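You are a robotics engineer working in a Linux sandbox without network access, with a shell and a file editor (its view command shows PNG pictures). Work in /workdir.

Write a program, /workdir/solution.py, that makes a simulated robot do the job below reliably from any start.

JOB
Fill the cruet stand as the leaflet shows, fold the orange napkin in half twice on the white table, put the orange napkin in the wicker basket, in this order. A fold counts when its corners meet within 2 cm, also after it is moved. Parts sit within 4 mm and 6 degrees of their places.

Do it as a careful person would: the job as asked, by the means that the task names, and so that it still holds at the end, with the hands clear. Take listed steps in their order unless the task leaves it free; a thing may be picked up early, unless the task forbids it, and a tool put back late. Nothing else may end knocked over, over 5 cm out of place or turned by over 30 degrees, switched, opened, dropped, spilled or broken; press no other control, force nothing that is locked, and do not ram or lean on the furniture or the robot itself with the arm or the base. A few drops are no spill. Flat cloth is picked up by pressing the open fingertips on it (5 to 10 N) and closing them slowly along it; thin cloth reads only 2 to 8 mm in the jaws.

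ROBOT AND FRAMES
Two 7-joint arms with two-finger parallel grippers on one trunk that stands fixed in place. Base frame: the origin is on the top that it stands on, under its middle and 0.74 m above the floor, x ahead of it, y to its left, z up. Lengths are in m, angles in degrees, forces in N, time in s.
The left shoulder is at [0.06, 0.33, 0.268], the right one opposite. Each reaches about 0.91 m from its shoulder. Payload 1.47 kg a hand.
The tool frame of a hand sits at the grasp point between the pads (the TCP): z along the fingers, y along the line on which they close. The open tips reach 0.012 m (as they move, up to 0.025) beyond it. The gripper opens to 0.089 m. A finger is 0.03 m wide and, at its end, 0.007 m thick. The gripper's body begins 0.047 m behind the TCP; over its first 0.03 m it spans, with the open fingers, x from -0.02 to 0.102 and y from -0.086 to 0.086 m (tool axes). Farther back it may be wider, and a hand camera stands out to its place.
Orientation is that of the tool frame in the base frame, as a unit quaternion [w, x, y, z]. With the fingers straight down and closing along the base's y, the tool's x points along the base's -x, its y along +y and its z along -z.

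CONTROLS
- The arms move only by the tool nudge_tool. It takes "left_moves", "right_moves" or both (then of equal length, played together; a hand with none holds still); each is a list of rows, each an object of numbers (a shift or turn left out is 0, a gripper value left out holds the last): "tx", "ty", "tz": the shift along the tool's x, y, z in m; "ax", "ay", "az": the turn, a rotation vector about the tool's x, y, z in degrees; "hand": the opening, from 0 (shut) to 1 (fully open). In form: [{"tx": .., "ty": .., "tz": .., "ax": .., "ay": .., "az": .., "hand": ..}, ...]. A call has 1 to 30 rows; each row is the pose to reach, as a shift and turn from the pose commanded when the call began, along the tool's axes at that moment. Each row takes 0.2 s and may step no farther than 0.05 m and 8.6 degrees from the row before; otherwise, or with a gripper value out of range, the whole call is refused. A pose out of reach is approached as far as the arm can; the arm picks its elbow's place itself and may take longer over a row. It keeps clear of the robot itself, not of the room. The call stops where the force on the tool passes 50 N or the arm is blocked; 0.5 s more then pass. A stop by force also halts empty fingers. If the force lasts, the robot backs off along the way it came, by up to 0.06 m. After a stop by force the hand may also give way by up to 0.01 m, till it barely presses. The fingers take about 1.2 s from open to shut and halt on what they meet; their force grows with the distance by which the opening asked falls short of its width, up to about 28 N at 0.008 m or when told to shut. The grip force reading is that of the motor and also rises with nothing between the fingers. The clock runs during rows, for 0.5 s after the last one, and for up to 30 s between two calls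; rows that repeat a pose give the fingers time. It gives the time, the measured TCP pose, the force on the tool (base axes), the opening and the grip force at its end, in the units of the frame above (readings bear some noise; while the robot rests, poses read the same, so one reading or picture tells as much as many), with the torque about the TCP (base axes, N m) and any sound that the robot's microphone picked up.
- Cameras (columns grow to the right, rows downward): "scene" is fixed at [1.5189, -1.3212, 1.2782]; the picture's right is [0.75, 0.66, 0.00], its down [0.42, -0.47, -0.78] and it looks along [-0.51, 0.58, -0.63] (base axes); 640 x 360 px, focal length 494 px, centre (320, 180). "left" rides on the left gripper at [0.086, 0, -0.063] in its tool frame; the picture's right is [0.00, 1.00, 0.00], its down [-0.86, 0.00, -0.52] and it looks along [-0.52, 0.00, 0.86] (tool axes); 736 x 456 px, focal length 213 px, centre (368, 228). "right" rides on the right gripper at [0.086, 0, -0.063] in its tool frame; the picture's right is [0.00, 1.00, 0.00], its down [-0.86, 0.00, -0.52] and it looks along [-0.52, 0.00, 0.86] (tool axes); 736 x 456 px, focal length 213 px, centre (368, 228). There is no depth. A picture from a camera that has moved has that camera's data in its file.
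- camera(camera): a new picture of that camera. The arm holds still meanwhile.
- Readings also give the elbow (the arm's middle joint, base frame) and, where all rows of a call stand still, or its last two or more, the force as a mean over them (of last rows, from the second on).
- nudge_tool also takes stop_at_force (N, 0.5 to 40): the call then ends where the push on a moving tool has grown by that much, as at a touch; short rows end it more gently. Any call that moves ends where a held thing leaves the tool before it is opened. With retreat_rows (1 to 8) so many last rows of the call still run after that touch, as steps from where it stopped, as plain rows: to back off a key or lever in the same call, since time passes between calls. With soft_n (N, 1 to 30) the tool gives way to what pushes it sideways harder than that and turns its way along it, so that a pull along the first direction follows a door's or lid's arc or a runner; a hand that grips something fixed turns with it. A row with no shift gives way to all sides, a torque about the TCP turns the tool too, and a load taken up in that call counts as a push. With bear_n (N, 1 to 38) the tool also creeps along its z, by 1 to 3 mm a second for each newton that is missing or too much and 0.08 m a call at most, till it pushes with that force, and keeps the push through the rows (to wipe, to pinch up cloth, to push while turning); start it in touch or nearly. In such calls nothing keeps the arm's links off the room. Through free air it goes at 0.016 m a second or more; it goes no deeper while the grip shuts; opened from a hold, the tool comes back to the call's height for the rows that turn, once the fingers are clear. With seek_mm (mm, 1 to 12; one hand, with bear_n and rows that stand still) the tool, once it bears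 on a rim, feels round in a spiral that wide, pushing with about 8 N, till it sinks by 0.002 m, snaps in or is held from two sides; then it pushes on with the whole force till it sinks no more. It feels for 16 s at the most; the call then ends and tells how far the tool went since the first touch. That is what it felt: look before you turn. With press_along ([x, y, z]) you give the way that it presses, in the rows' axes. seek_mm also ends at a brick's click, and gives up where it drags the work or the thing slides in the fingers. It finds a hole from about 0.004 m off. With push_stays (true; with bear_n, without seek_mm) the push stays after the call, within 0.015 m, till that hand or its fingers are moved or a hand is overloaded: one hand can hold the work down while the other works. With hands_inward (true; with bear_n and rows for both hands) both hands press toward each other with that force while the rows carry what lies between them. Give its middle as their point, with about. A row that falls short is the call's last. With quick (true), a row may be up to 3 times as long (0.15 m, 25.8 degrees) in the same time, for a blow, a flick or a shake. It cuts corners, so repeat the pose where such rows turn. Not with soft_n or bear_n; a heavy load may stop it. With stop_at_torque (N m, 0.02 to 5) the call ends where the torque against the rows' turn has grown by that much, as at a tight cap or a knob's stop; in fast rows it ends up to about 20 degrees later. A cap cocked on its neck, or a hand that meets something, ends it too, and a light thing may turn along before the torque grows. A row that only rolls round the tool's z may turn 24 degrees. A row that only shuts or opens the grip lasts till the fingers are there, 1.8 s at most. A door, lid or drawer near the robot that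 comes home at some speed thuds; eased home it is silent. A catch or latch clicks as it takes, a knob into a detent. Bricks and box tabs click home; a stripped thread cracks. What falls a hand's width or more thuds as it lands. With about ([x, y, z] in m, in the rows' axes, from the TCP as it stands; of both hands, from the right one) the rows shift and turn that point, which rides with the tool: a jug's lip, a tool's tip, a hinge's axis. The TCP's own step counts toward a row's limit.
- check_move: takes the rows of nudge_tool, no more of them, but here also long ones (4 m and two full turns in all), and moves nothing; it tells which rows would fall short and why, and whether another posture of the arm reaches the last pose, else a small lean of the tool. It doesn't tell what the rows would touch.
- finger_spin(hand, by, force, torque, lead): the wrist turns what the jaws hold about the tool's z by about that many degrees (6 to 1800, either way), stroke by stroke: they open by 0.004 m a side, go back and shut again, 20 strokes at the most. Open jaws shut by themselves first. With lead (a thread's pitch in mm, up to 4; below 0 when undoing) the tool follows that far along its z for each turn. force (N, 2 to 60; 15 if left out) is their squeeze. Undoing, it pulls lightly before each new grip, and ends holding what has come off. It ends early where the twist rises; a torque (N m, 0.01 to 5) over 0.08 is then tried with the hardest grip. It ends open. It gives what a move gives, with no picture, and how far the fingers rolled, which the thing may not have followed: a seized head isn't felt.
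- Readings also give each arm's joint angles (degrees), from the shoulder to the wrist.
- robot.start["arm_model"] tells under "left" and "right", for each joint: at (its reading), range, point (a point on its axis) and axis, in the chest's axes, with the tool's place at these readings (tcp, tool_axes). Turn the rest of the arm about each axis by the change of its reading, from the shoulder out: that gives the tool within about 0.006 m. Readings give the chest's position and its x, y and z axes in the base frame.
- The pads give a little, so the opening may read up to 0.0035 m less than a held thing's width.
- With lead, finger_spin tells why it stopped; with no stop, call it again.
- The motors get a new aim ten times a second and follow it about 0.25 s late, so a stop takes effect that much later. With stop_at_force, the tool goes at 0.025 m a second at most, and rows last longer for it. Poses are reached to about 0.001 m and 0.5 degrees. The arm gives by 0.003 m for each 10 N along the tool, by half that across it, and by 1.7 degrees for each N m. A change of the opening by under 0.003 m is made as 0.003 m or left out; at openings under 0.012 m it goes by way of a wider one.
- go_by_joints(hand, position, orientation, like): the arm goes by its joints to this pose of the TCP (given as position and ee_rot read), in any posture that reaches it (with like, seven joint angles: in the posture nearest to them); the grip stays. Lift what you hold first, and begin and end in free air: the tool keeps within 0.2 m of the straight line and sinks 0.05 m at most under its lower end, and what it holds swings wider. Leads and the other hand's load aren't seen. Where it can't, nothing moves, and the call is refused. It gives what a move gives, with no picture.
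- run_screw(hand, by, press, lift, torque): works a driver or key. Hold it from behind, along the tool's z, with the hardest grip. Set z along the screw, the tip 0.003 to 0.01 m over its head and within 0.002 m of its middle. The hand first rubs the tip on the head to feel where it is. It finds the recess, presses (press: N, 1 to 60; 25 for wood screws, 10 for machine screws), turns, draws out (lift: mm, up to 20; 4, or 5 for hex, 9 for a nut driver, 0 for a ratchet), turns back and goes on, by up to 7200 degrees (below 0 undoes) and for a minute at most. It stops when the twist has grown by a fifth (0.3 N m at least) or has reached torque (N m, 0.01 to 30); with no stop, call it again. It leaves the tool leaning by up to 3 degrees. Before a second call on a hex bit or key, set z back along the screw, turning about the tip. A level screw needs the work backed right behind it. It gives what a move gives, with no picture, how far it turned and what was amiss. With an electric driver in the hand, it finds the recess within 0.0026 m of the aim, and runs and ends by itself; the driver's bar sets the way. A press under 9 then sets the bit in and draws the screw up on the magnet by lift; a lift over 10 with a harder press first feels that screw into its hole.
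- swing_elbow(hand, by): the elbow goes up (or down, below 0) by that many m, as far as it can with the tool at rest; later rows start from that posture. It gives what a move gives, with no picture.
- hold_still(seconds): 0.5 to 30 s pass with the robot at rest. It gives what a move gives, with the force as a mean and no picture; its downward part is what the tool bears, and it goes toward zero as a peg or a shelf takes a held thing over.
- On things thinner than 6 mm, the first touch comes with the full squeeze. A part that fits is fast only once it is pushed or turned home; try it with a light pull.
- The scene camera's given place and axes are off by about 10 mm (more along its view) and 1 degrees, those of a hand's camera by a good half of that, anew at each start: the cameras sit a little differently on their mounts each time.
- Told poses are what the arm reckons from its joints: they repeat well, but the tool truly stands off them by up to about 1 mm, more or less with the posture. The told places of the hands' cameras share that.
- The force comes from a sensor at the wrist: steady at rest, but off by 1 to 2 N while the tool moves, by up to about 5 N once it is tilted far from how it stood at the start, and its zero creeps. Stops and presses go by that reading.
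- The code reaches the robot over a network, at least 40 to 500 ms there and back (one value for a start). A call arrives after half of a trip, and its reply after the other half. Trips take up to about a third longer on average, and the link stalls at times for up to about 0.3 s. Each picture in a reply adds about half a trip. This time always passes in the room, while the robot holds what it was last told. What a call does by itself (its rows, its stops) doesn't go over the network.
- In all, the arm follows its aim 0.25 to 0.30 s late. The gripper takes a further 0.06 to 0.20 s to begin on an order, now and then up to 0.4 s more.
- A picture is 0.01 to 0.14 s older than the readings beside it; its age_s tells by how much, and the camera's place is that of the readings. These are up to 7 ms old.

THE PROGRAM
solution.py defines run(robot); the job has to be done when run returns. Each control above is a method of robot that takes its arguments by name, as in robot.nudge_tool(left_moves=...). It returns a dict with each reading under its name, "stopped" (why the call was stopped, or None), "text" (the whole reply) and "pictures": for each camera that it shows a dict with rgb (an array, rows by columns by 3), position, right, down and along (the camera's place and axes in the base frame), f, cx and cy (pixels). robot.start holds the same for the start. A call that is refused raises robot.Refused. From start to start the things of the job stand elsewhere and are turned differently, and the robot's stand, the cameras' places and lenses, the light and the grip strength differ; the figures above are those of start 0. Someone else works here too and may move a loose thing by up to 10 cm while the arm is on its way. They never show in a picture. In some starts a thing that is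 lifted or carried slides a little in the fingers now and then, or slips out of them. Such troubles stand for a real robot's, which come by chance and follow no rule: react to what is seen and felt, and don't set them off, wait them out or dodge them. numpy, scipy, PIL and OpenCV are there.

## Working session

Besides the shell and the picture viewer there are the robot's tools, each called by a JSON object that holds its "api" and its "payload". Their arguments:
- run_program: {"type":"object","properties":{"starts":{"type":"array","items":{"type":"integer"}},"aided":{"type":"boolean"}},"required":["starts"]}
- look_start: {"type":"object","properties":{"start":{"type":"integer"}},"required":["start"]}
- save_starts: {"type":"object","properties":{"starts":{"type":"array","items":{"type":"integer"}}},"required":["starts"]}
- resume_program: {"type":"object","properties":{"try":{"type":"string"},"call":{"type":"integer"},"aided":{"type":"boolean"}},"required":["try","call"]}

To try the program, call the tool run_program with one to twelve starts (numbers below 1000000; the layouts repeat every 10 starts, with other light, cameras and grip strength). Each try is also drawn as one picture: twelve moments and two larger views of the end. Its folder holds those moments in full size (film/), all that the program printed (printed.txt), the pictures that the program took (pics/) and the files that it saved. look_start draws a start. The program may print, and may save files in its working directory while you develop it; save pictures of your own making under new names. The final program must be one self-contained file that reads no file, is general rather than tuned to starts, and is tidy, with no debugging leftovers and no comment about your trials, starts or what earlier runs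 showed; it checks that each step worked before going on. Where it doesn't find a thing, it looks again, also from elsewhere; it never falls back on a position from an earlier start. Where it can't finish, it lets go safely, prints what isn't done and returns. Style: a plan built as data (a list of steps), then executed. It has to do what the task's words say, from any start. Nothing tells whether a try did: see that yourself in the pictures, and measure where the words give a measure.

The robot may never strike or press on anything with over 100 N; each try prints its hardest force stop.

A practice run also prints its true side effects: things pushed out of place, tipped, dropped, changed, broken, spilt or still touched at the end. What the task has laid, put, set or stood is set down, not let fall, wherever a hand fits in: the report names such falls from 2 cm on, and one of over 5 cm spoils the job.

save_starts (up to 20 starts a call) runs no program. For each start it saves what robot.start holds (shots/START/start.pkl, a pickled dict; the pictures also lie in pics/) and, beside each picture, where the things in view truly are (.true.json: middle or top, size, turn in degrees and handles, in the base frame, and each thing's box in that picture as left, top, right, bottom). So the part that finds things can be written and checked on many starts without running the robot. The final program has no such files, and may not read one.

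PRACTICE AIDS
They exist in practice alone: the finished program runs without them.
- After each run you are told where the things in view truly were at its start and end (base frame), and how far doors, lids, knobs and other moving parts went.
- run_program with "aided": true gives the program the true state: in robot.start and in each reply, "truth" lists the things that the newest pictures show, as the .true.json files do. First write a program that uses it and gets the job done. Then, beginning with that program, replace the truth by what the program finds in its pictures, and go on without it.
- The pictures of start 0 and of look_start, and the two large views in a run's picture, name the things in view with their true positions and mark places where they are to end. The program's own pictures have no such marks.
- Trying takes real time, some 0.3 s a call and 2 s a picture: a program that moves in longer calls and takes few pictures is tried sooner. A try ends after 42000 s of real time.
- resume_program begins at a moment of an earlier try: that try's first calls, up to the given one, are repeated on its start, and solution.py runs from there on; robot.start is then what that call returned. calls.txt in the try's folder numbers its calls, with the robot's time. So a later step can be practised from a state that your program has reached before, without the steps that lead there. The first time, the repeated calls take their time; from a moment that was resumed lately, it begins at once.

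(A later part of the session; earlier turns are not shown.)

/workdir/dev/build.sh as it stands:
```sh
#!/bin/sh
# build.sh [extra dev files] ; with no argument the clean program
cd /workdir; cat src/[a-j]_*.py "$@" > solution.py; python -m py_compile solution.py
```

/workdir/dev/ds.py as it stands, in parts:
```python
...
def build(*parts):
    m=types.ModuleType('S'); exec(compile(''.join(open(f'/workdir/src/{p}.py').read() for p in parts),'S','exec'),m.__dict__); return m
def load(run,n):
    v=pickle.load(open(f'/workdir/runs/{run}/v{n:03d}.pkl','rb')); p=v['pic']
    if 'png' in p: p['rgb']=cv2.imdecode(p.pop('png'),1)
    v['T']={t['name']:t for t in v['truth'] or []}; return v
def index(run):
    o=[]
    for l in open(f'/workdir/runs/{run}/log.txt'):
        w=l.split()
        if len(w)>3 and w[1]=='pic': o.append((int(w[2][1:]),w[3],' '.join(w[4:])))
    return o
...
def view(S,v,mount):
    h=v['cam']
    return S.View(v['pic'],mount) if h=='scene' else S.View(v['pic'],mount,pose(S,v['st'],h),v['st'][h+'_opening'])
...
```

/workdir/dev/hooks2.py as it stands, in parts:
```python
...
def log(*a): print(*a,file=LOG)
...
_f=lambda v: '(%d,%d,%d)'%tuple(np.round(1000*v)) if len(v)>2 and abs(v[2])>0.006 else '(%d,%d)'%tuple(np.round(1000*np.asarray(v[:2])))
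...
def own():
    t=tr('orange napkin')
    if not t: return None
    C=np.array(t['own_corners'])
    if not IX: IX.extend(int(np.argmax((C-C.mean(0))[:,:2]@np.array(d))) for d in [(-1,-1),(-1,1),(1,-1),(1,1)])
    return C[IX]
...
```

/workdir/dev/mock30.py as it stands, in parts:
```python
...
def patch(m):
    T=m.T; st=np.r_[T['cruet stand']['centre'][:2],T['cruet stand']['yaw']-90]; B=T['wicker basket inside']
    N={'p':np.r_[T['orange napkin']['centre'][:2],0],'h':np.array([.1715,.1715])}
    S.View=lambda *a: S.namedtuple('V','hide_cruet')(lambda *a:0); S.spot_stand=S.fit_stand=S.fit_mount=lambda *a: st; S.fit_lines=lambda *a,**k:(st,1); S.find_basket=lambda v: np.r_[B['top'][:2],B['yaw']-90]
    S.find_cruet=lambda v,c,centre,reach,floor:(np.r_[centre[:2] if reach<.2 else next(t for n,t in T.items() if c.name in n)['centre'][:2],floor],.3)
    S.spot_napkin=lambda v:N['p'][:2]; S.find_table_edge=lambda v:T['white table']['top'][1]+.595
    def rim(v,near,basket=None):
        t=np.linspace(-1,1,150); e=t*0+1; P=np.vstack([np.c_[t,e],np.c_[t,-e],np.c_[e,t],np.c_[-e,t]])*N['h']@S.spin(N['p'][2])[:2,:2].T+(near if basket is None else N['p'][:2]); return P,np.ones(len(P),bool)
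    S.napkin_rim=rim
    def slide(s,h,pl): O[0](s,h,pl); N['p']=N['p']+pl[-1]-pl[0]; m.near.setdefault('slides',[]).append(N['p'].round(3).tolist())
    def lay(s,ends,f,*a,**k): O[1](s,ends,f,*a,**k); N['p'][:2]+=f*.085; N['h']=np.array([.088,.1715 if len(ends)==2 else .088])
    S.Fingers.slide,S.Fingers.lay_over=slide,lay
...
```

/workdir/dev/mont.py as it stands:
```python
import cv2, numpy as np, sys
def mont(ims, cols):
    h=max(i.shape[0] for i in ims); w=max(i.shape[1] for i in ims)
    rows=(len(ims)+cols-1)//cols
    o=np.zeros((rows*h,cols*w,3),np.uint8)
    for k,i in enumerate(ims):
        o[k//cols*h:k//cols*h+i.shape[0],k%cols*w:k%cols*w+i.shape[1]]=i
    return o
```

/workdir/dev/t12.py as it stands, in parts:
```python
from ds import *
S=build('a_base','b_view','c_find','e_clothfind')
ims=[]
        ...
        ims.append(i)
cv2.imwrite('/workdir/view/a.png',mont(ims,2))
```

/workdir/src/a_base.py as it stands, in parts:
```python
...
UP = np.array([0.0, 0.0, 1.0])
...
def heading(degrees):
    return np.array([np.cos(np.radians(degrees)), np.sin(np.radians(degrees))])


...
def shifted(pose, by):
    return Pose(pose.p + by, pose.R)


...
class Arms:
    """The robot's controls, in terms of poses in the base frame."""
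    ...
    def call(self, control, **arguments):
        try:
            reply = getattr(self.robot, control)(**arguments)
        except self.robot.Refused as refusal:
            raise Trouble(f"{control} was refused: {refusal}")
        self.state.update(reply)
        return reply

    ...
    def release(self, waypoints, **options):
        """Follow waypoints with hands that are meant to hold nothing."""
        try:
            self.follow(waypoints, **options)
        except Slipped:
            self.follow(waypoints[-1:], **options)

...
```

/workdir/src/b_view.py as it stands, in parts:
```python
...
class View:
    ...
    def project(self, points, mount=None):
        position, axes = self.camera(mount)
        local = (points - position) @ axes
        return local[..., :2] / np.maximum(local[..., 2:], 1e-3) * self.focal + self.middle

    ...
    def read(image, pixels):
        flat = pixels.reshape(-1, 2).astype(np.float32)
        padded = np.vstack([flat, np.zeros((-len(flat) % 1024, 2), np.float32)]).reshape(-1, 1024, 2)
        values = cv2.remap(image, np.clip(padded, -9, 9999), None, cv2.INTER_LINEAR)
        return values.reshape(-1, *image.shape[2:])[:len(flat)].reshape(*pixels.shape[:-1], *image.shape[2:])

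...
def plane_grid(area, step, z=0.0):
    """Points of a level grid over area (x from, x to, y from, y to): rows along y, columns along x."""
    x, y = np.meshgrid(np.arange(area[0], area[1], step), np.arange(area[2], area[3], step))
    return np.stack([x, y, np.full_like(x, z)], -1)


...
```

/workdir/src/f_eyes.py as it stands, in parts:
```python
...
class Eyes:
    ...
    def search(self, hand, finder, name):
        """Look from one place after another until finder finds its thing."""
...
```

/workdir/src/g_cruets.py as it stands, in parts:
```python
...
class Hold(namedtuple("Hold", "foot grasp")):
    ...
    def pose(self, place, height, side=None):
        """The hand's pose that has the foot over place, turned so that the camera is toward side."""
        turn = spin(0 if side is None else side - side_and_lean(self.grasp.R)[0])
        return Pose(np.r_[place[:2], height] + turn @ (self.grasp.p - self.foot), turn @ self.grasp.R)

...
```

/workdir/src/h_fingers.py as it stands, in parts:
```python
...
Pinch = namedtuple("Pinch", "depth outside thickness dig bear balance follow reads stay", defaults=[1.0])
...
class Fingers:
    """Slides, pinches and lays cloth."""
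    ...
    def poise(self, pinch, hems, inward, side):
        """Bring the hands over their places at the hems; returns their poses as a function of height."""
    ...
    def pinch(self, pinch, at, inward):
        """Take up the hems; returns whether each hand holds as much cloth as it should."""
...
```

```bash
cd /workdir
cd dev; cat > t13.py <<'E'
from ds import *
import sys
ims=[]
for a in sys.argv[1:]:
    run,k=a.split(':'); run='031_start'+run; k=int(k)
    ix=[n for n,c,t in index(run) if t.endswith('trials')]
    for n in ix[2*k:2*k+2]:
        v=load(run,n); i=v['pic']['rgb'][90:400,218:518,::-1].copy(); cv2.putText(i,a,(5,20),0,.6,(0,0,255),2); ims.append(cv2.resize(i,None,fx=1.25,fy=1.25))
cv2.imwrite('/workdir/view/a.png',mont(ims,4))
E
python t13.py 0:0 8:0 7:0 1:0 5:0 2:1
```

```text
(no output)
```

View /workdir/view/a.png

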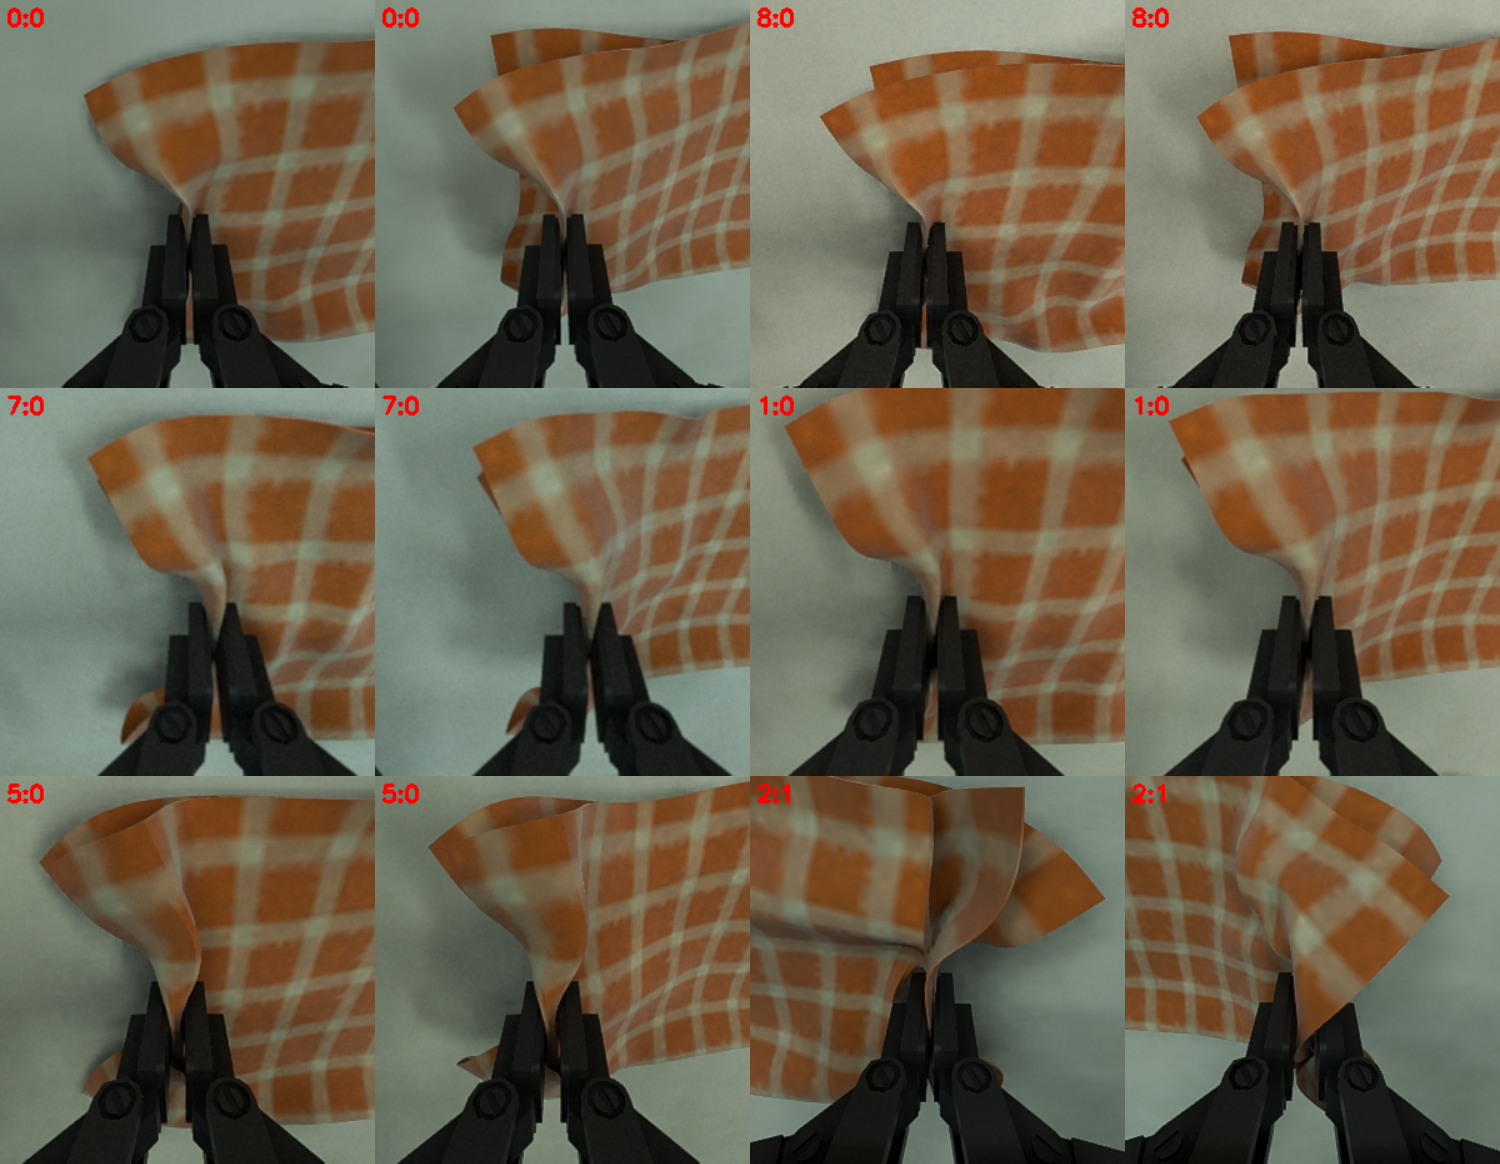

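```bash
cd /workdir/dev; cat > t14.py <<'E'
from ds import *
import sys
S=build('a_base','b_view','c_find','e_clothfind')
ims=[]
for a in sys.argv[1:]:
    run,k=a.split(':'); run='031_start'+run; k=int(k); I=index(run)
    n=[n for n,c,t in I if t.endswith('trials')][2*k]-1
    v=load(run,n); V=view(S,v,v['mount']); C=np.array(v['T']['orange napkin']['own_corners']); c=np.array(v['T']['orange napkin']['centre'])
    g=S.plane_grid((c[0]-.12,c[0]+.12,c[1]-.21,c[1]+.21),.00056,.002); i=np.clip(V.read(V.tone,V.project(g))*200,0,255).astype(np.uint8)[...,::-1].copy()
    for p in C: cv2.circle(i,(int((p[0]-g[0,0,0])/.00056),int((p[1]-g[0,0,1])/.00056)),3,(255,0,0),-1)
    i=np.ascontiguousarray(np.rot90(i,1)[:,::-1]); cv2.putText(i,a,(5,20),0,.6,(0,0,255),2); ims.append(i)
cv2.imwrite('/workdir/view/a.png',mont(ims,2))
E
python t14.py 7:0 1:0 9:0 9:1 12:1 13:0
```

```text
(no output)
```

View /workdir/view/a.png

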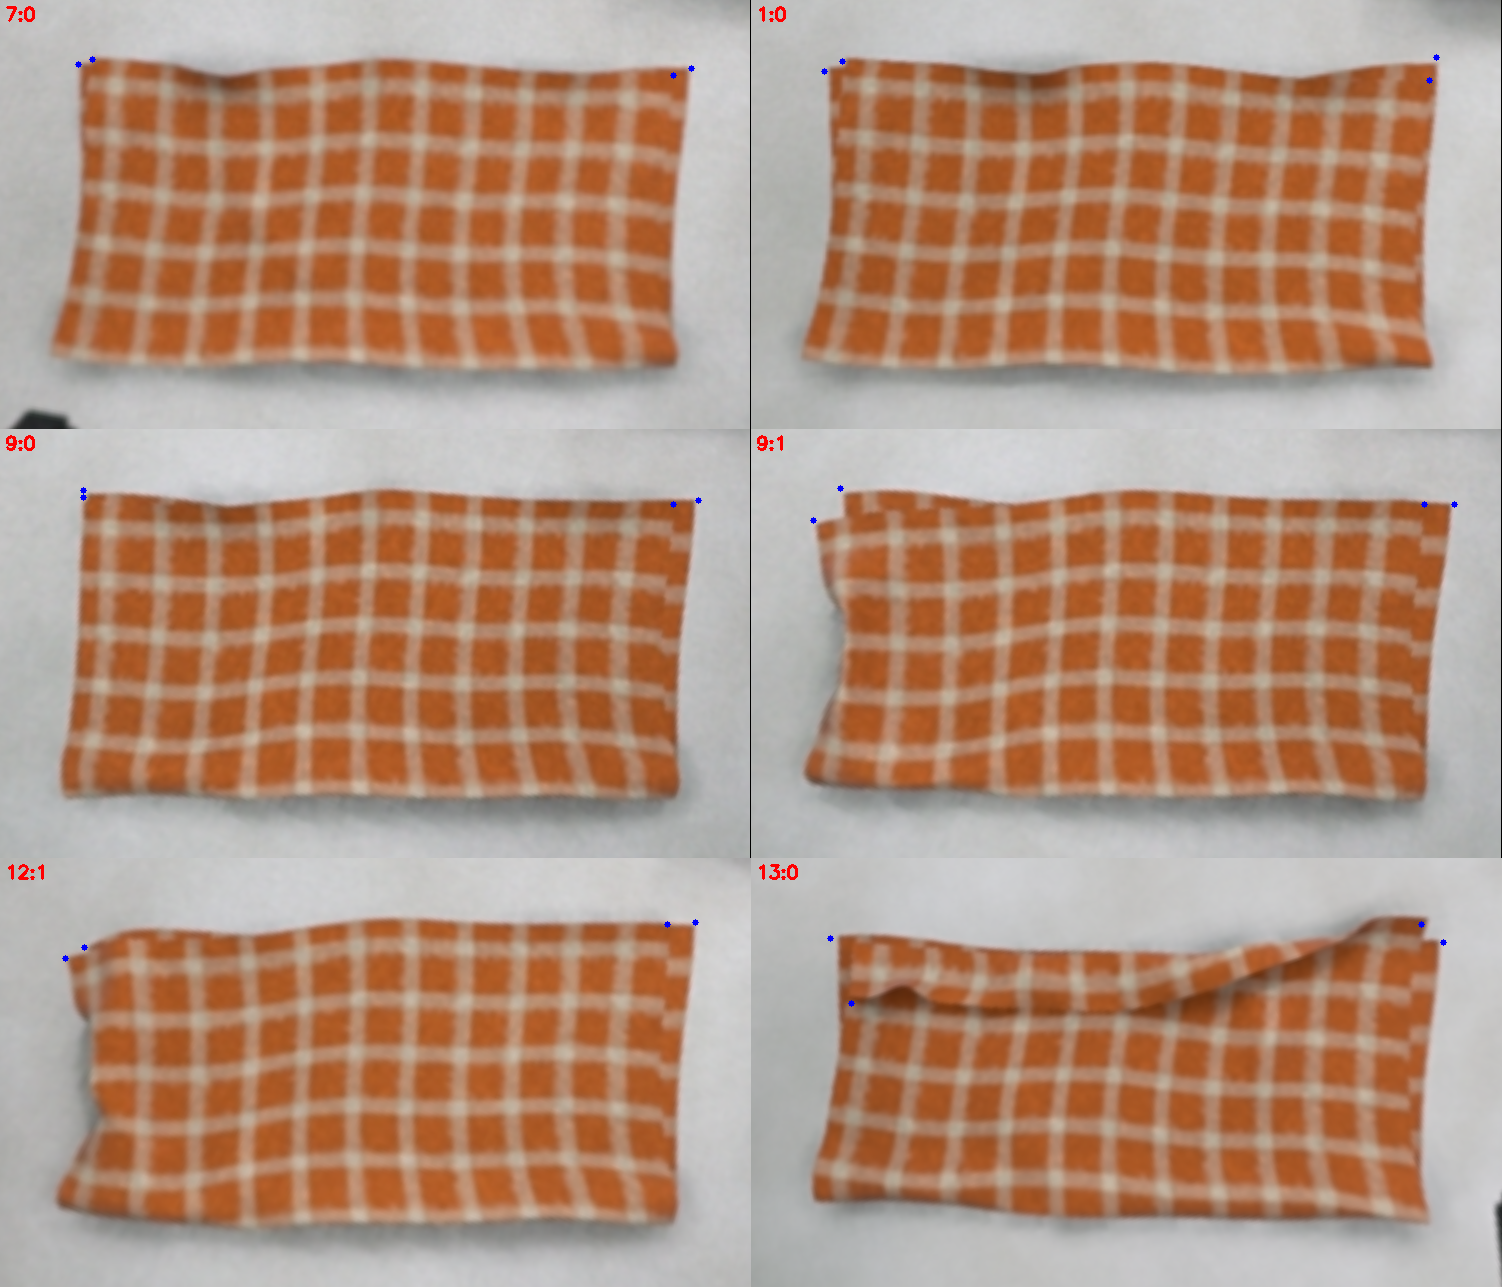

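```bash
cd /workdir; for r in 025 026; do for d in runs/${r}_start*; do echo "$d: $(tr '\n' ' ' < $d/printed.txt | cut -c1-420)"; done; done; grep -n "VAR\|V\[" dev/e21.py | cut -c1-260 | head -24
```

```text
runs/025_start0: 0.07 0.045 0.035 0.025 0.009 1 0.035 (0.075, 0.4, 8, 0.055, 0) f1 it 0 t 1.1 1.1 o 0.002 0.0024 moved (20,6) (8,-19,11) (-4,-1) (2,-1) FOLD1 R (-5,4) L (7,-8) low moved (0,-3) (-4,-1) z 19  slid free (-5,4) held (6,-8) f2 it 0 t 1.4 o 0.002 moved (-10,-5) (-9,2) (-25,7,12) (-10,-16) FOLD2 (-3,30) (0,-9) (-19,217,9) max 226 z 38 
runs/025_start1: 0.07 0.045 0.04 0.035 0.007 1 0.035 (0.075, 0.4, 8, 0.07, 0.025) f1 it 4 t 1.0 0.8 o 0.0021 0.0021 moved (23,1) (5,-20,11) (-5,-4) (1,8) FOLD1 R (-5,1) L (4,0) low moved (-5,-21) (-6,12) z 18  slid free (-6,2) held (4,0) f2 it 0 t 1.4 o 0.0028 moved (-1,4) (1,6) (-23,-10,44) (-35,-14,35) FOLD2 (-4,5) (-11,-25) (-21,-21,9) max 32 z 34 SLID (5,-4) (9,27) (19,23,8) max 31 z 34 c it 3 t 1.1 o 0.0046 moved (-13,-4) (-12,0
runs/025_start10: 0.05 0.045 0.035 0.025 0.0035 -1 0.035 (0.047, 0.6, 10, 0.09, 0) f1 it 0 t 1.1 1.0 o 0.0025 0.002 moved (28,-4) (29,-17,7) (-4,0) (1,-1) FOLD1 R (-5,9,11) L (1,-2) low moved (-2,-3) (-1,0) z 18  slid free (1,-2) held (-4,9,10) f2 it 2 t 1.4 o 0.0132 moved (-1,-2) (-1,-2) (-15,2,10) (-15,1) FOLD2 (1,-2) (-77,-70,27) (15,-187) max 187 z 41 
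runs/025_start12: 0.05 0.045 0.035 0.025 0.009 1 0.035 (0.06, 0.4, 8, 0.07, 0) f1 it 2 t 1.0 0.8 o 0.002 0.0025 moved (31,-3,7) (31,-16) (0,-2) (5,-2) FOLD1 R (-13,5,11) L (2,-6) low moved (7,-4) (2,-3) z 17  slid free (-14,5,11) held (1,-5) f2 it 0 t 1.4 o 0.0045 moved (-1,4) (0,5) (-21,-3,15) (-21,-3) FOLD2 (-11,7) (-7,-14) (-6,-5) max 21 z 26 SLID (11,-7) (8,14) (5,4) max 21 z 25 c it 2 t 1.4 o 0.0047 moved (12,15) (12,15) (14,15) 
runs/025_start2: 0.07 0.045 0.035 0.025 0.0035 -1 0.035 (0.047, 0.4, 8, 0.07, 0) f1 it 2 t 1.0 0.9 o 0.0024 0.0024 moved (23,5) (9,-18,14) (0,-1) (1,0) FOLD1 R (-4,6) L (6,-5) low moved (-1,-1) (-4,3) z 19  slid free (7,-6) held (-4,6) f2 it 1 t 1.4 o 0.0041 moved (0,-2) (-1,-2) (-18,6) (-19,11) FOLD2 (5,-5) (0,13) (4,6) max 18 z 31 SLID (5,-5) (0,14) (5,6) max 19 z 31 c it 3 t 1.6 o 0.0029 moved (3,8) (3,9) (4,10) (3,7)  rim (5,-4) 
runs/025_start22: 0.03 0.045 0.035 0.025 0.0035 -1 0.035 (0.075, 0.4, 8, 0.07, 0) f1 it 0 t 1.3 1.0 o 0.0021 0.0023 moved (44,-11) (41,-15) (-4,-2) (2,-3) FOLD1 R (-6,11,13) L (1,0) low moved (-2,-4) (-3,-2) z 18  slid free (1,1) held (-5,9,13) f2 it 0 t 1.5 o 0.0044 moved (-1,-1) (0,-1) (-12,6,12) (-23,7) FOLD2 (2,0) (3,13) (1,11) max 13 z 37 SLID (2,1) (3,13) (2,11) max 13 z 36 c it 1 t 1.3 o 0.0039 moved (0,13) (0,13) (0,13) (-5,6)
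runs/025_start3: 0.05 0.045 0.035 0.025 0.0035 -1 0.035 (0.06, 0.6, 10, 0.055, 0) f1 it 5 t 0.9 1.0 o 0.0023 0.0023 moved (29,5) (36,-3) (-1,-2) (4,-1) FOLD1 R (-8,5,10) L (2,-1) low moved (2,-2) (-2,-1) z 18  slid free (2,-1) held (-9,5,10) f2 it 0 t 1.3 o 0.0047 moved (-1,-2) (-1,-2) (-20,10,19) (-22,3) FOLD2 (3,-1) (-1,12) (4,8,7) max 13 z 30 SLID (2,-1) (-3,12) (3,8,7) max 14 z 30 c it 0 t 1.3 o 0.0043 moved (-6,20) (-6,20) (-6,2
runs/025_start4: 0.05 0.045 0.03 0.035 0 -1 0.035 (0.047, 0.4, 6, 0.09, 0.015) f1 it 3 t 1.0 1.1 o 0.002 0.002 moved (31,-10) (24,-18,9) (-3,0) (2,-1) FOLD1 R (8,10,8) L (10,2) low moved (-4,-2) (-4,0) z 19  slid free (10,2) held (7,9,8) f2 it 0 t 1.4 o 0.004 moved (0,-1) (0,-2) (-14,2,13) (-25,8) FOLD2 (10,2) (11,18) (1,14) max 21 z 29 SLID (10,3) (9,19) (0,14) max 21 z 28 c it 4 t 2.1 o 0.0032 moved (-12,12) (-12,13) (-15,12) (-8,5
runs/025_start5: 0.06 0.045 0.035 0.04 0.002 -1 0.035 (0.06, 0.4, 6, 0.09, 0.015) f1 it 0 t 1.2 0.9 o 0.0019 0.0024 moved (27,3) (20,-14) (-3,-3) (4,-2) FOLD1 R (1,10) L (1,1) low moved (-4,-3) (-1,0) z 18  slid free (1,2) held (1,10) f2 it 0 t 1.5 o 0.0127 moved (-1,-2) (-1,-2) (-15,0,12) (-18,0) FOLD2 (0,2) (-76,-65) (15,-178) max 180 z 36 
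runs/025_start7: 0.03 0.045 0.035 0.025 0.009 1 0.035 (0.06, 0.4, 8, 0.07, 0.025) f1 it 1 t 1.3 1.1 o 0.0024 0.002 moved (43,-11) (40,-15) (-1,-4) (4,-4) FOLD1 R (-10,6,14) L (2,-3,13) low moved (2,-5) (-10,-3) z 19  slid free (-11,5,14) held (3,-4,13) f2 it 0 t 1.5 o 0.0024 moved (-3,-1) (-2,0) (-18,1) (-7,-15) FOLD2 (-3,12) (-3,-12) (-94,205) max 235 z 38 
runs/025_start8: 0.07 0.045 0.03 0.035 0 -1 0.035 (0.075, 0, 8, 0.09, 0) f1 it 1 t 1.0 1.1 o 0.0024 0.0024 moved (19,11) (12,-14,12) (-3,-1) (2,0) TROUBLE f1:down stopped in row 7 (right hand): the arm was blocked (upper arm on something outside); the commanded pose is now the measured one 
runs/025_start9: 0.05 0.045 0.04 0.035 0.007 1 0.035 (0.047, 0.4, 8, 0.055, 0.025) f1 it 1 t 1.1 0.7 o 0.0024 0.002 moved (38,-8) (32,-16) (-8,-8) (2,2) FOLD1 R (-5,9,13) L (-4,7) low moved (-7,-22) (-2,6) z 18  slid free (-6,9,13) held (-4,7) f2 it 1 t 1.4 o 0.002 moved (-2,-7) (-1,-7) (-14,-6) (-6,-16) FOLD2 (-5,16,12) (-28,6) (17,199) max 199 z 33 
runs/026_start0: 0.065 0.045 0.036 0.04 0.003 -1 (0.047, 0.0025, 1, 0) 0.036 (0.075, 0, 6, 0.1, 0.012) f1 it 0 t 1.1 1.0 o 0.002 0.002 moved (24,-2,7) (12,-18) (-7,-2) (2,-4) FOLD1 R (2,8) L (8,0) low moved (-7,-4) (-2,-3) z 18  slid free (7,0) held (2,9) f2 it 0 t 1.5 o 0.0028 moved (-1,-2) (-1,-2) (-14,22,40) (-24,7) FOLD2 (7,0) (-59,-41) (-8,18) max 78 z 31 SLID (6,1) (-54,-47) (-9,17,8) max 78 z 31 c it 2 t 1.9 o 0.0056 moved (3,
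runs/026_start1: 0.06 0.045 0.036 0.04 0.003 -1 (0.044, 0.0025, 1, 0.3) 0.039 (0.075, 0, 8, 0.125, 0.005) f1 it 0 t 1.2 1.0 o 0.0024 0.0024 moved (27,-6) (18,-18) (-3,-2) (4,-4) FOLD1 R (-6,8,7) L (-1,-1) low moved (-1,-3) (1,-1) z 18  slid free (-1,0) held (-6,8,7) f2 it 0 t 1.7 o 0.0035 moved (-1,-1) (-1,-2) (-24,15,29) (-24,10) FOLD2 (-1,0) (-7,18) (4,9,16) max 21 z 31 SLID (-1,-1) (-8,18) (3,9,16) max 21 z 31 c it 1 t 1.5 o 0.003
runs/026_start10: 0.065 0.045 0.036 0.04 0.005 -1 (0.045, 0.0025, 1, 0.3) 0.036 (0.075, 0.4, 8, 0.1, 0.012) f1 it 0 t 1.1 0.9 o 0.002 0.0025 moved (24,0) (12,-19) (-4,-2) (3,-4) FOLD1 R (-4,6) L (8,-3) low moved (-4,-4) (-1,-2) z 18  slid free (8,-4) held (-3,6) f2 it 0 t 1.4 o 0.004 moved (0,-2) (0,-1) (-25,14,32) (-20,9) FOLD2 (7,-4) (-68,-50) (4,3,18) max 91 z 36 SLID (8,-3) (-64,-55) (5,5,17) max 92 z 36 c it 0 t 0.6 o 0.0075 move
runs/026_start12: 0.065 0.045 0.036 0.04 0.003 -1 (0.047, 0.0025, 1, 0.3) 0.036 (0.075, 0.4, 8, 0.125, 0.005) f1 it 0 t 1.0 0.9 o 0.0025 0.0025 moved (29,-1) (14,-19) (-2,-2) (7,-6) FOLD1 R (-4,11,7) L (-2,2) low moved (-2,-4) (8,-2) z 18  slid free (-1,2) held (-4,11,7) f2 it 1 t 1.4 o 0.0125 moved (0,-3) (0,-3) (-18,7,23) (-20,2) FOLD2 (-1,1) (-82,-57) (17,-189) max 190 z 40 
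runs/026_start2: 0.065 0.045 0.036 0.04 0.003 -1 (0.047, 0.001, 0, 0) 0.036 (0.075, 0.4, 8, 0.1, 0.005) f1 it 0 t 1.2 1.0 o 0.0024 0.0019 moved (26,1) (13,-19) (-2,-2) (3,-1) FOLD1 R (-3,6) L (8,-1) low moved (-3,-2) (-2,0) z 18  slid free (7,-2) held (-4,6) f2 it 1 t 1.2 o 0.0127 moved (-1,-5) (0,-5) (-28,8,26) (-23,3) FOLD2 (8,-1) (-2,6) (6,-169) max 175 z 39 
runs/026_start22: 0.065 0.045 0.036 0.04 0.003 1 (0.044, 0.0025, 1, 0.3) 0.036 (0.075, 0.4, 8, 0.07, 0.012) f1 it 0 t 1.0 1.1 o 0.0021 0.0021 moved (26,1) (15,-19) (-4,-2) (4,-3) FOLD1 R (-1,7,7) L (6,-1) low moved (-4,-3) (-1,0) z 18  slid free (-1,7,7) held (5,0) f2 it 0 t 1.3 o 0.0032 moved (-1,3) (-2,4) (-33,1,12) (-27,-6) FOLD2 (-1,9) (8,-3) (2,16) max 20 z 30 SLID (1,-9) (-8,3) (-6,-17) max 20 z 31 c it 0 t 0.2 o 0.012 moved (-1
runs/026_start3: 0.065 0.045 0.036 0.04 0.003 -1 (0.047, 0.001, 1, 0.3) 0.036 (0.075, 0.4, 6, 0.085, 0.005) TROUBLE f1:go stopped in row 2 (left hand): the arm was blocked (arm near the other arm); the commanded pose is now the measured one 
runs/026_start4: 0.07 0.045 0.036 0.03 0.003 -1 (0.047, 0.001, 0, 0) 0.036 (0.075, 0.4, 10, 0.1, 0.012) f1 it 3 t 1.0 1.2 o 0.0025 0.0025 moved (22,4,12) (2,-19) (-4,1) (0,-2) FOLD1 R (0,12) L (3,-4) low moved (-2,-2) (-4,0) z 18  slid free (3,-4) held (0,12) f2 it 2 t 1.2 o 0.0125 moved (-1,-2) (-1,-3) (-21,0) (-18,5) FOLD2 (3,-3) (-1,1) (6,-195) max 196 z 31 
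runs/026_start5: 0.065 0.045 0.036 0.04 0.006 1 (0.046, 0.001, 1, 0.5) 0.036 (0.075, 0.4, 8, 0.1, 0.005) f1 it 4 t 1.0 1.0 o 0.0024 0.0019 moved (27,-3) (12,-20) (-1,-1) (3,-3) FOLD1 R (-9,4,8) L (7,-4) low moved (1,-4) (-1,-2) z 19  slid free (-9,5,8) held (6,-4) f2 it 2 t 1.2 o 0.0029 moved (-2,2) (-2,1) (-28,1,13) (-28,-4) FOLD2 (-8,14) (8,6) (-3,24) max 24 z 53 SLID (11,-13) (-7,-7) (7,-22) max 23 z 50 c it 1 t 1.0 o 0.0076 moved
runs/026_start7: 0.065 0.045 0.036 0.04 0.003 -1 (0.049, 0.001, 0, 0) 0.036 (0.075, 0, 6, 0.07, 0.005) f1 it 0 t 1.1 1.1 o 0.0024 0.002 moved (25,-2) (15,-18) (-4,-1) (1,0) FOLD1 R (-3,5) L (10,-3) low moved (-2,-2) (-4,1) z 18  slid free (9,-3) held (-3,5) f2 it 0 t 1.4 o 0.0128 moved (-1,-3) (-1,-3) (-27,7,22) (-22,6) FOLD2 (8,-3) (1,5) (7,-179) max 184 z 38 
runs/026_start8: 0.065 0.045 0.036 0.04 0.001 -1 (0.049, 0.0025, 1, 0.3) 0.036 (0.07, 0.4, 8, 0.125, 0.012) f1 it 1 t 1.0 1.0 o 0.0024 0.0019 moved (24,-4) (11,-21) (-5,-1) (2,-2) FOLD1 R (-1,8) L (6,0) low moved (-4,-3) (-2,0) z 18  slid free (5,-1) held (0,8) f2 it 5 t 1.3 o 0.0097 moved (1,1) (0,1) (-32,15,34) (-25,9) FOLD2 (5,-1) (-3,12) (-3,8) max 15 z 34 SLID (5,0) (-5,11) (-3,7) max 14 z 33 c it 1 t 1.3 o 0.0032 moved (0,6) (1
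runs/026_start9: 0.07 0.045 0.036 0.04 0.005 -1 (0.047, 0.001, 0, 0) 0.039 (0.075, 0.7, 8, 0.1, 0.005) f1 it 0 t 1.0 1.0 o 0.002 0.0024 moved (24,1) (5,-18) (-3,-1) (1,-1) FOLD1 R (-4,6) L (8,-5) low moved (-1,-3) (-1,1) z 19  slid free (8,-5) held (-4,5) f2 it 5 t 1.2 o 0.0036 moved (-1,-2) (0,-2) (-21,13,7) (-23,16) FOLD2 (8,-5) (2,11) (7,3) max 17 z 36 SLID (8,-5) (3,12) (7,4) max 18 z 36 c it 1 t 1.2 o 0.004 moved (-7,15) (-7,16)
38:    k=which(robot); A=Arms(robot); _note(robot.start); V=VARIANTS[k]; print(*V.values()); ix=[]; X=np.array([1.,0]); Y=np.array([0.,1])
116:        ac=bearing(nl-nr+fl-fr); goal,Dg=place(ty,B,V['a']); TRUTH['goal']=goal
123:        nr,nl,fr,fl=n[:,:2]; D=bearing(nl-nr+fl-fr)-90; U=heading(D); W=heading(D+90); w=unit(nl-nr); hems={'right':nr+w*V['a'],'left':nl-w*V['a']}
124:        got=take('f1',hems,D,0.001,V['d1'],0,D+90,0.007)
125:        far={'right':fr+(fl-fr)*V['a']/0.343,'left':fl+(fr-fl)*V['a']/0.343}
126:        ends={h:got[h]+U*((far[h]-got[h])@U)-W*V['comp'] for h in got}
127:        fold('f1',got,ends,U,D+90,V['short'],V['sweep'],0.0015)
130:        g=V['end']; ix[:]=[ix[i] for i in ((2,0,1,3) if g>0 else (3,1,0,2))]; 
136:        d2,extra,late,aim=V['f2']; got=take('f2',{h:K+W*0.085},D,0.0014,d2,extra,sd,0.008,6+4*aim,aim,1,0.005,late); side=((K+W*0.085-(n[2]+n[3])[:2]/2)@heading(sd)+0.003)*heading(sd)
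137:        fold('f2',got,{h:(n[0]+n[1])[:2]/2+side},U,sd,V['s2'],0.025)
141:        along=0; depth,aim,bear,high,step=V['carry']; O=np.array(TRUTH['orange napkin']['corners'])[:,:2]; c=O.mean(0); b=b-X*0.005
```

```bash
cd /workdir; python - <<'E'
import re,glob
for s in (0,8,9,2,6,12,7,1,5,13):
    L=[l for l in open(f'runs/031_start{s}/log.txt')]
    k=next(i for i,l in enumerate(L) if 'trials' in l and 'pinch' in l)
    out=[]
    for l in L[k:]:
        if l.startswith('## o'): break
        m=re.search(r'L(\d+) \[(.*?)\] F\[(.*?)\] M\[(.*?)\] o(\S+) g(\S+)',l)
        if m: out.append('z%.1f F%s Mx%s o%.1f g%s'%(1000*float(m[2].split(',')[2]),m[3].replace(' ',''),m[4].split(',')[0],1000*float(m[5]),m[6]))
    print(s,' | '.join(out[-3:]))
E
grep -h "pinch" runs/029_start*/log.txt runs/030_start*/log.txt | grep fold_again | python -c "
import sys,re
prev=None
for l in sys.stdin:
    m=re.search(r'L(\d+) \[(.*?)\] F\[(.*?)\] M\[(.*?)\] o(\S+) g(\S+)',l)
    if m and float(m[5])<.02:
        if 'bear_n' in l: prev='%.1f'%(1000*float(m[5]))
        else: print(prev+'>%.1f'%(1000*float(m[5])),end='  ')
"
```

```text
0 z23.3 F-2.4,0.1,7.8 Mx-0.09 o52.0 g1.0 | z26.0 F0.0,1.6,5.6 Mx-0.06 o2.4 g7.4 | z30.3 F0.1,0.2,0.0 Mx-0.04 o2.4 g7.3
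8 z22.9 F-3.8,0.1,12.6 Mx-0.02 o53.2 g2.1 | z25.8 F-1.1,2.3,12.1 Mx-0.01 o4.3 g7.7 | z26.3 F0.0,-0.1,0.2 Mx-0.03 o1.9 g24.6
9 z23.1 F-1.1,-0.4,7.1 Mx0.01 o52.4 g1.0 | z25.8 F-0.3,1.2,7.4 Mx0.05 o3.2 g7.5 | z28.3 F0.3,-0.3,0.1 Mx0.04 o2.4 g5.5
2 z23.5 F-2.1,1.2,8.1 Mx0.02 o52.3 g1.1 | z25.9 F0.8,0.8,7.0 Mx-0.04 o1.9 g28.0 | z28.8 F-0.1,-0.1,0.0 Mx-0.01 o1.9 g28.1
6 z23.4 F-2.9,0.5,8.3 Mx-0.02 o51.9 g1.3 | z26.1 F-0.2,1.7,7.1 Mx-0.04 o2.9 g7.9 | z27.2 F-0.2,0.0,-0.2 Mx0.0 o2.4 g6.1
12 z18.0 F-3.3,0.2,8.9 Mx-0.01 o72.7 g3.0 | z25.0 F0.4,1.8,7.4 Mx-0.05 o2.7 g28.0 | z28.5 F0.2,-0.1,0.2 Mx-0.01 o2.7 g27.4
7 z23.0 F-1.9,0.1,8.0 Mx-0.09 o52.4 g0.7 | z25.7 F-0.7,1.2,6.4 Mx-0.06 o4.4 g25.1 | z29.9 F0.2,0.3,0.2 Mx-0.04 o4.4 g25.2
1 z22.4 F-2.4,-0.5,11.6 Mx-0.09 o52.5 g2.3 | z25.2 F0.4,2.5,11.0 Mx-0.11 o4.6 g28.1 | z25.2 F0.3,0.2,0.6 Mx-0.07 o4.6 g28.0
5 z18.6 F-2.2,-0.5,8.1 Mx0.02 o72.7 g2.4 | z25.7 F-1.5,0.5,9.7 Mx-0.01 o6.0 g21.1 | z28.5 F0.3,-0.2,0.2 Mx0.03 o5.6 g21.1
13 z24.5 F-2.0,-1.0,8.5 Mx-0.08 o52.4 g1.3 | z27.1 F-0.2,-1.6,7.9 Mx-0.03 o6.1 g10.6 | z29.2 F0.3,-0.1,1.9 Mx0.03 o4.0 g24.9
4.8>4.4  5.3>5.3  4.3>4.3  5.5>2.7  2.7>2.5  4.5>3.2  4.0>4.0  5.5>5.3  5.7>5.1  4.4>4.4  3.2>3.2  4.9>4.9  4.5>4.5  4.0>4.0  2.4>2.4  3.1>1.9  1.9>1.9  4.8>1.9  2.0>2.0  4.3>2.0  2.7>2.7  2.3>2.3  4.8>4.8  4.0>3.5  3.3>3.3  4.4>4.0  2.4>2.4  4.4>2.0  4.8>2.0  3.6>2.0  3.2>3.2  3.5>3.5  4.1>4.1  2.0>2.0  2.7>2.4  2.4>2.4  4.4>2.0  
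```

```bash
cd /workdir; grep -n "F1 R" -B3 -A12 runs/031_start0/log.txt | cut -c1-230 | sed 's/J\[.*//' ; sed -n 52,64p runs/031_start0/calls.txt | cut -c1-120
```

```text
65-60 124.5 fold_once/see/look_down/glide   L16 [0.4325, 0.2316, 0.2486] F[0.0, 0.1, 0.3] M[-0.01, 0.04, -0.01] o0.0888 g0.0 
66-61 pic v015 left fold_once/see/look_down
67-## see [0.481 0.217] -22.8 [0.18 0.36] ['(-152,75)', '(-147,80)', '(3,0)', '(3,0)'] edge 0.5770000000000004 own [[0.493, 0.031, 0.003], [0.619, 0.334, 0.002], [0.483, 0.02, 0.001], [0.617, 0.337, 0.001]]
68:## F1 R (5,14) L (3,-2) |
69-62 127.3 trials/bring/slide/glide   L8 [0.4804, 0.2171, 0.1847] F[0.0, 0.1, 0.1] M[-0.01, 0.02, 0.01] o0.0696 g0.0 
70-63 128.7 trials/bring/slide   L4 [0.4803, 0.2167, 0.0509] F[0.2, 0.1, 0.0] M[-0.03, 0.04, 0.0] o0.0696 g0.0 
71-64 130.1 trials/bring/slide   L4 [0.4804, 0.2173, 0.0251] F[0.0, 0.5, 0.3] M[-0.08, 0.02, 0.0] o0.0696 g0.2 
72-65 131.4 trials/bring/slide/settle  {'bear_n': 5} L4 [0.481, 0.2168, 0.0205] F[-1.2, 0.5, 5.0] M[0.0, 0.04, 0.01] o0.07 g1.0 
73-66 132.4 trials/bring/slide  {'bear_n': 5} L2 [0.4568, 0.2417, 0.0204] F[0.7, -0.2, 3.2] M[-0.02, 0.04, -0.01] o0.07 g0.4 
74-67 133.4 trials/bring/slide  {'bear_n': 5} L2 [0.4306, 0.2671, 0.0202] F[1.0, -0.9, 5.2] M[-0.12, 0.03, 0.01] o0.0704 g1.4 
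75-68 135.0 trials/bring/slide/rise   L5 [0.4286, 0.2676, 0.1424] F[0.1, -0.1, -0.1] M[0.01, 0.04, 0.0] o0.0696 g0.1 
76-69 136.4 trials/bring/see/look_down/rise   L4 [0.4291, 0.268, 0.2057] F[-0.1, -0.1, 0.2] M[0.01, 0.0, 0.0] o0.0696 g0.1 
77-70 138.6 trials/bring/see/look_down/glide   L8 [0.3818, 0.2751, 0.2471] F[0.0, 0.1, -0.1] M[0.0, 0.03, -0.01] o0.0888 g0.2 
78-71 pic v016 left trials/bring/see/look_down
79-## see [0.431 0.268] -0.4 [0.177 0.359] ['(-168,11)', '(-166,18)', '(-2,1)', '(2,1)'] edge 0.5770000000000004 own [[0.513, 0.101, 0.003], [0.512, 0.429, 0.002], [0.509, 0.087, 0.001], [0.51, 0.43, 0.001]]
80-## 
52 104.4 s nudge_tool
53 106.6 s nudge_tool
54 108.5 s nudge_tool
55 110.9 s nudge_tool
56 113.7 s nudge_tool
57 115.1 s nudge_tool
58 119.0 s nudge_tool
59 119.9 s nudge_tool
60 124.5 s nudge_tool
61 124.6 s camera
62 127.3 s nudge_tool
63 128.7 s nudge_tool
64 130.1 s nudge_tool
```

```bash
cd /workdir; cat > dev/e26.py <<'E'

def run(robot):
    arms=Arms(robot); F=Fingers(arms); h='left'; V=dict(depth=.044,out=.008,t=.0013,dig=.001,bear=6,bal=(-.55,.45),at=.085,yaw=0,fast=0,stay=1.0); V.update(VAR); print(VAR)
    def pic():
        r=arms.call('camera',camera=h); return own()
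    n0=pic(); P=Pinch(V['depth'],V['out'],V['t'],V['dig'],V['bear'],V['bal'],1.0,(.0038,.009),V['stay'])
    hem=n0[3,:2]+[-V['at'],0.002+V['at']*.04]; side=V['yaw']; inward=heading(side-90); hem=hem-inward*0.011*abs(np.tan(np.radians(side)))
    if V['fast']:
        sw=Fingers._sweep; Fingers._sweep=lambda s,*a:(lambda r:r[:-3][::-1][::V['fast']][::-1]+r[-3:])(sw(s,*a))
    at=F.poise(P,{h:hem},inward,side); F.pinch(P,at,inward); n1=pic()
    arms.release([{h:shifted(arms.pose(h),UP*0.045)}],step=0.008); n2=pic()
    print([l.split('] o')[-1][:12] for l in open('log.txt') if 'pinch' in l and ' o0.0' in l][-2:],'top',_f(n1[1]-n0[1]),'bot',_f(n1[3]-n0[3]),'up gap',_f(n2[1]-n2[3]))
E
cat > dev/v.sh <<'E'
#!/bin/sh
# v.sh experiment 'dict(...)'
cd /workdir; echo "VAR=$2" > dev/var.py; dev/build.sh dev/hooks2.py dev/var.py dev/$1.py
E
chmod +x dev/v.sh; dev/v.sh e26 "dict(bear=24,bal=(-.8,-.35),dig=0.0,t=.0006)"
```

```text
(no output)
```

{"api": "resume_program", "payload": {"try": "031_start0", "call": 71, "aided": true}}

```text
start 0: the program ran to its end; ended at 167 s after 20 calls; force stops 0; side effects: basket napkin is still touched; picture: runs/032_start0/film.png
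truly, at the start (base frame, m): cruet stand middle [0.485, -0.145, 0.082], turned 90.0 degrees; table oil bottle middle [0.676, -0.338, 0.068], turned 81.0 degrees; green sauce bottle middle [0.765, -0.353, 0.068], turned 81.0 degrees; table vinegar bottle middle [0.587, -0.323, 0.068], turned 81.0 degrees; table salt shaker middle [0.629, -0.406, 0.037], turned 81.0 degrees; table pepper shaker middle [0.767, -0.429, 0.037], turned 81.0 degrees; table paprika shaker middle [0.56, -0.394, 0.037], turned 81.0 degrees; toothpick holder middle [0.698, -0.418, 0.037], turned 81.0 degrees; orange napkin middle [0.663, 0.375, 0.0], its own corners [[0.838, 0.196, 0.001], [0.839, 0.54, 0.001], [0.497, 0.547, 0.001], [0.496, 0.203, 0.001]], 100% lying open; white table top [0.39, -0.025, 0.0], turned 90.0 degrees; wicker basket inside top [0.7, 0.006, 0.004], turned 94.0 degrees; cruet leaflet middle [0.229, -0.368, 0.133], turned 86.0 degrees
truly, at the end (base frame, m): cruet stand middle [0.485, -0.145, 0.082], turned 90.0 degrees; table oil bottle middle [0.676, -0.338, 0.068], turned 81.0 degrees; green sauce bottle middle [0.765, -0.353, 0.068], turned 81.0 degrees; table vinegar bottle middle [0.587, -0.323, 0.068], turned 81.0 degrees; table salt shaker middle [0.629, -0.406, 0.037], turned 81.0 degrees; table pepper shaker middle [0.767, -0.429, 0.037], turned 81.0 degrees; table paprika shaker middle [0.56, -0.394, 0.037], turned 81.0 degrees; toothpick holder middle [0.698, -0.418, 0.037], turned 81.0 degrees; orange napkin middle [0.429, 0.273, 0.012], its own corners [[0.507, 0.098, 0.001], [0.492, 0.427, 0.046], [0.495, 0.425, 0.058], [0.512, 0.112, 0.002]], 45% lying open; white table top [0.39, -0.025, 0.0], turned 90.0 degrees; wicker basket inside top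 [0.7, 0.006, 0.004], turned 94.0 degrees; cruet leaflet middle [0.229, -0.368, 0.133], turned 86.0 degrees; brown cruet tray middle [0.671, -0.37, 0.006], turned 81.0 degrees; burger press plunger middle [0.49, 0.72, 0.302], slid to -0.0 (shut 0.0, open 0.085); salad spinner basket middle [0.2, 0.755, 0.169], turned to -0.0 degrees (shut 0.0, open 360.0); salad spinner middle [0.191, 0.755, 0.187], turned 90.0 degrees
truly, parts that move: burger press plunger slides from 0 (shut) to 85 (open) mm: -0 at the start, -0 to -0 on the way, -0 at the end; salad spinner basket turns from 0 (shut) to 360 (open) degrees: -0 at the start, -0 to -0 on the way, -0 at the end; salad spinner lid turns from 0 (shut) to 105 (open) degrees: -0 at the start, -0 to -0 on the way, -0 at the end; salad spinner crank turns from 0 (shut) to 360 (open) degrees: -0 at the start, -0 to -0 on the way, -0 at the end
{'bear': 24, 'bal': (-0.8, -0.35), 'dig': 0.0, 't': 0.0006}
['0.0076 g14.3', '0.0072 g13.6'] top (-16,-2) bot (-18,-2,27) up gap (-3,1,-12)
```

```bash
cd /workdir; dev/v.sh e26 "dict(at=.03)"
```

```text
(no output)
```

{"api": "resume_program", "payload": {"try": "031_start0", "call": 71, "aided": true}}

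```text
start 0: the program ran to its end; ended at 155 s after 12 calls; force stops 0; side effects: basket napkin is still touched; picture: runs/033_start0/film.png
truly, at the start (base frame, m): cruet stand middle [0.485, -0.145, 0.082], turned 90.0 degrees; table oil bottle middle [0.676, -0.338, 0.068], turned 81.0 degrees; green sauce bottle middle [0.765, -0.353, 0.068], turned 81.0 degrees; table vinegar bottle middle [0.587, -0.323, 0.068], turned 81.0 degrees; table salt shaker middle [0.629, -0.406, 0.037], turned 81.0 degrees; table pepper shaker middle [0.767, -0.429, 0.037], turned 81.0 degrees; table paprika shaker middle [0.56, -0.394, 0.037], turned 81.0 degrees; toothpick holder middle [0.698, -0.418, 0.037], turned 81.0 degrees; orange napkin middle [0.663, 0.375, 0.0], its own corners [[0.838, 0.196, 0.001], [0.839, 0.54, 0.001], [0.497, 0.547, 0.001], [0.496, 0.203, 0.001]], 100% lying open; white table top [0.39, -0.025, 0.0], turned 90.0 degrees; wicker basket inside top [0.7, 0.006, 0.004], turned 94.0 degrees; cruet leaflet middle [0.229, -0.368, 0.133], turned 86.0 degrees
truly, at the end (base frame, m): cruet stand middle [0.485, -0.145, 0.082], turned 90.0 degrees; table oil bottle middle [0.676, -0.338, 0.068], turned 81.0 degrees; green sauce bottle middle [0.765, -0.353, 0.068], turned 81.0 degrees; table vinegar bottle middle [0.587, -0.323, 0.068], turned 81.0 degrees; table salt shaker middle [0.629, -0.406, 0.037], turned 81.0 degrees; table pepper shaker middle [0.767, -0.429, 0.037], turned 81.0 degrees; table paprika shaker middle [0.56, -0.394, 0.037], turned 81.0 degrees; toothpick holder middle [0.698, -0.418, 0.037], turned 81.0 degrees; orange napkin middle [0.435, 0.267, 0.008], its own corners [[0.51, 0.089, 0.001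], [0.5, 0.389, 0.056], [0.51, 0.39, 0.052], [0.514, 0.103, 0.003]], 49% lying open; white table top [0.39, -0.025, 0.0], turned 90.0 degrees; wicker basket inside top [0.7, 0.006, 0.004], turned 94.0 degrees; cruet leaflet middle [0.229, -0.368, 0.133], turned 86.0 degrees; brown cruet tray middle [0.671, -0.37, 0.006], turned 81.0 degrees; burger press plunger middle [0.49, 0.72, 0.302], slid to -0.0 (shut 0.0, open 0.085); wicker basket middle [0.7, 0.006, 0.019], turned 94.0 degrees
truly, parts that move: burger press plunger slides from 0 (shut) to 85 (open) mm: -0 at the start, -0 to -0 on the way, -0 at the end; salad spinner lid turns from 0 (shut) to 105 (open) degrees: -0 at the start, -0 to -0 on the way, -0 at the end; salad spinner basket turns from 0 (shut) to 360 (open) degrees: -0 at the start, -0 to -0 on the way, -0 at the end
{'at': 0.03}
['0.004 g5.7 J', '0.0032 g4.0 '] top (-10,-41,10) bot (-2,-39) up gap (-10,-1)
```

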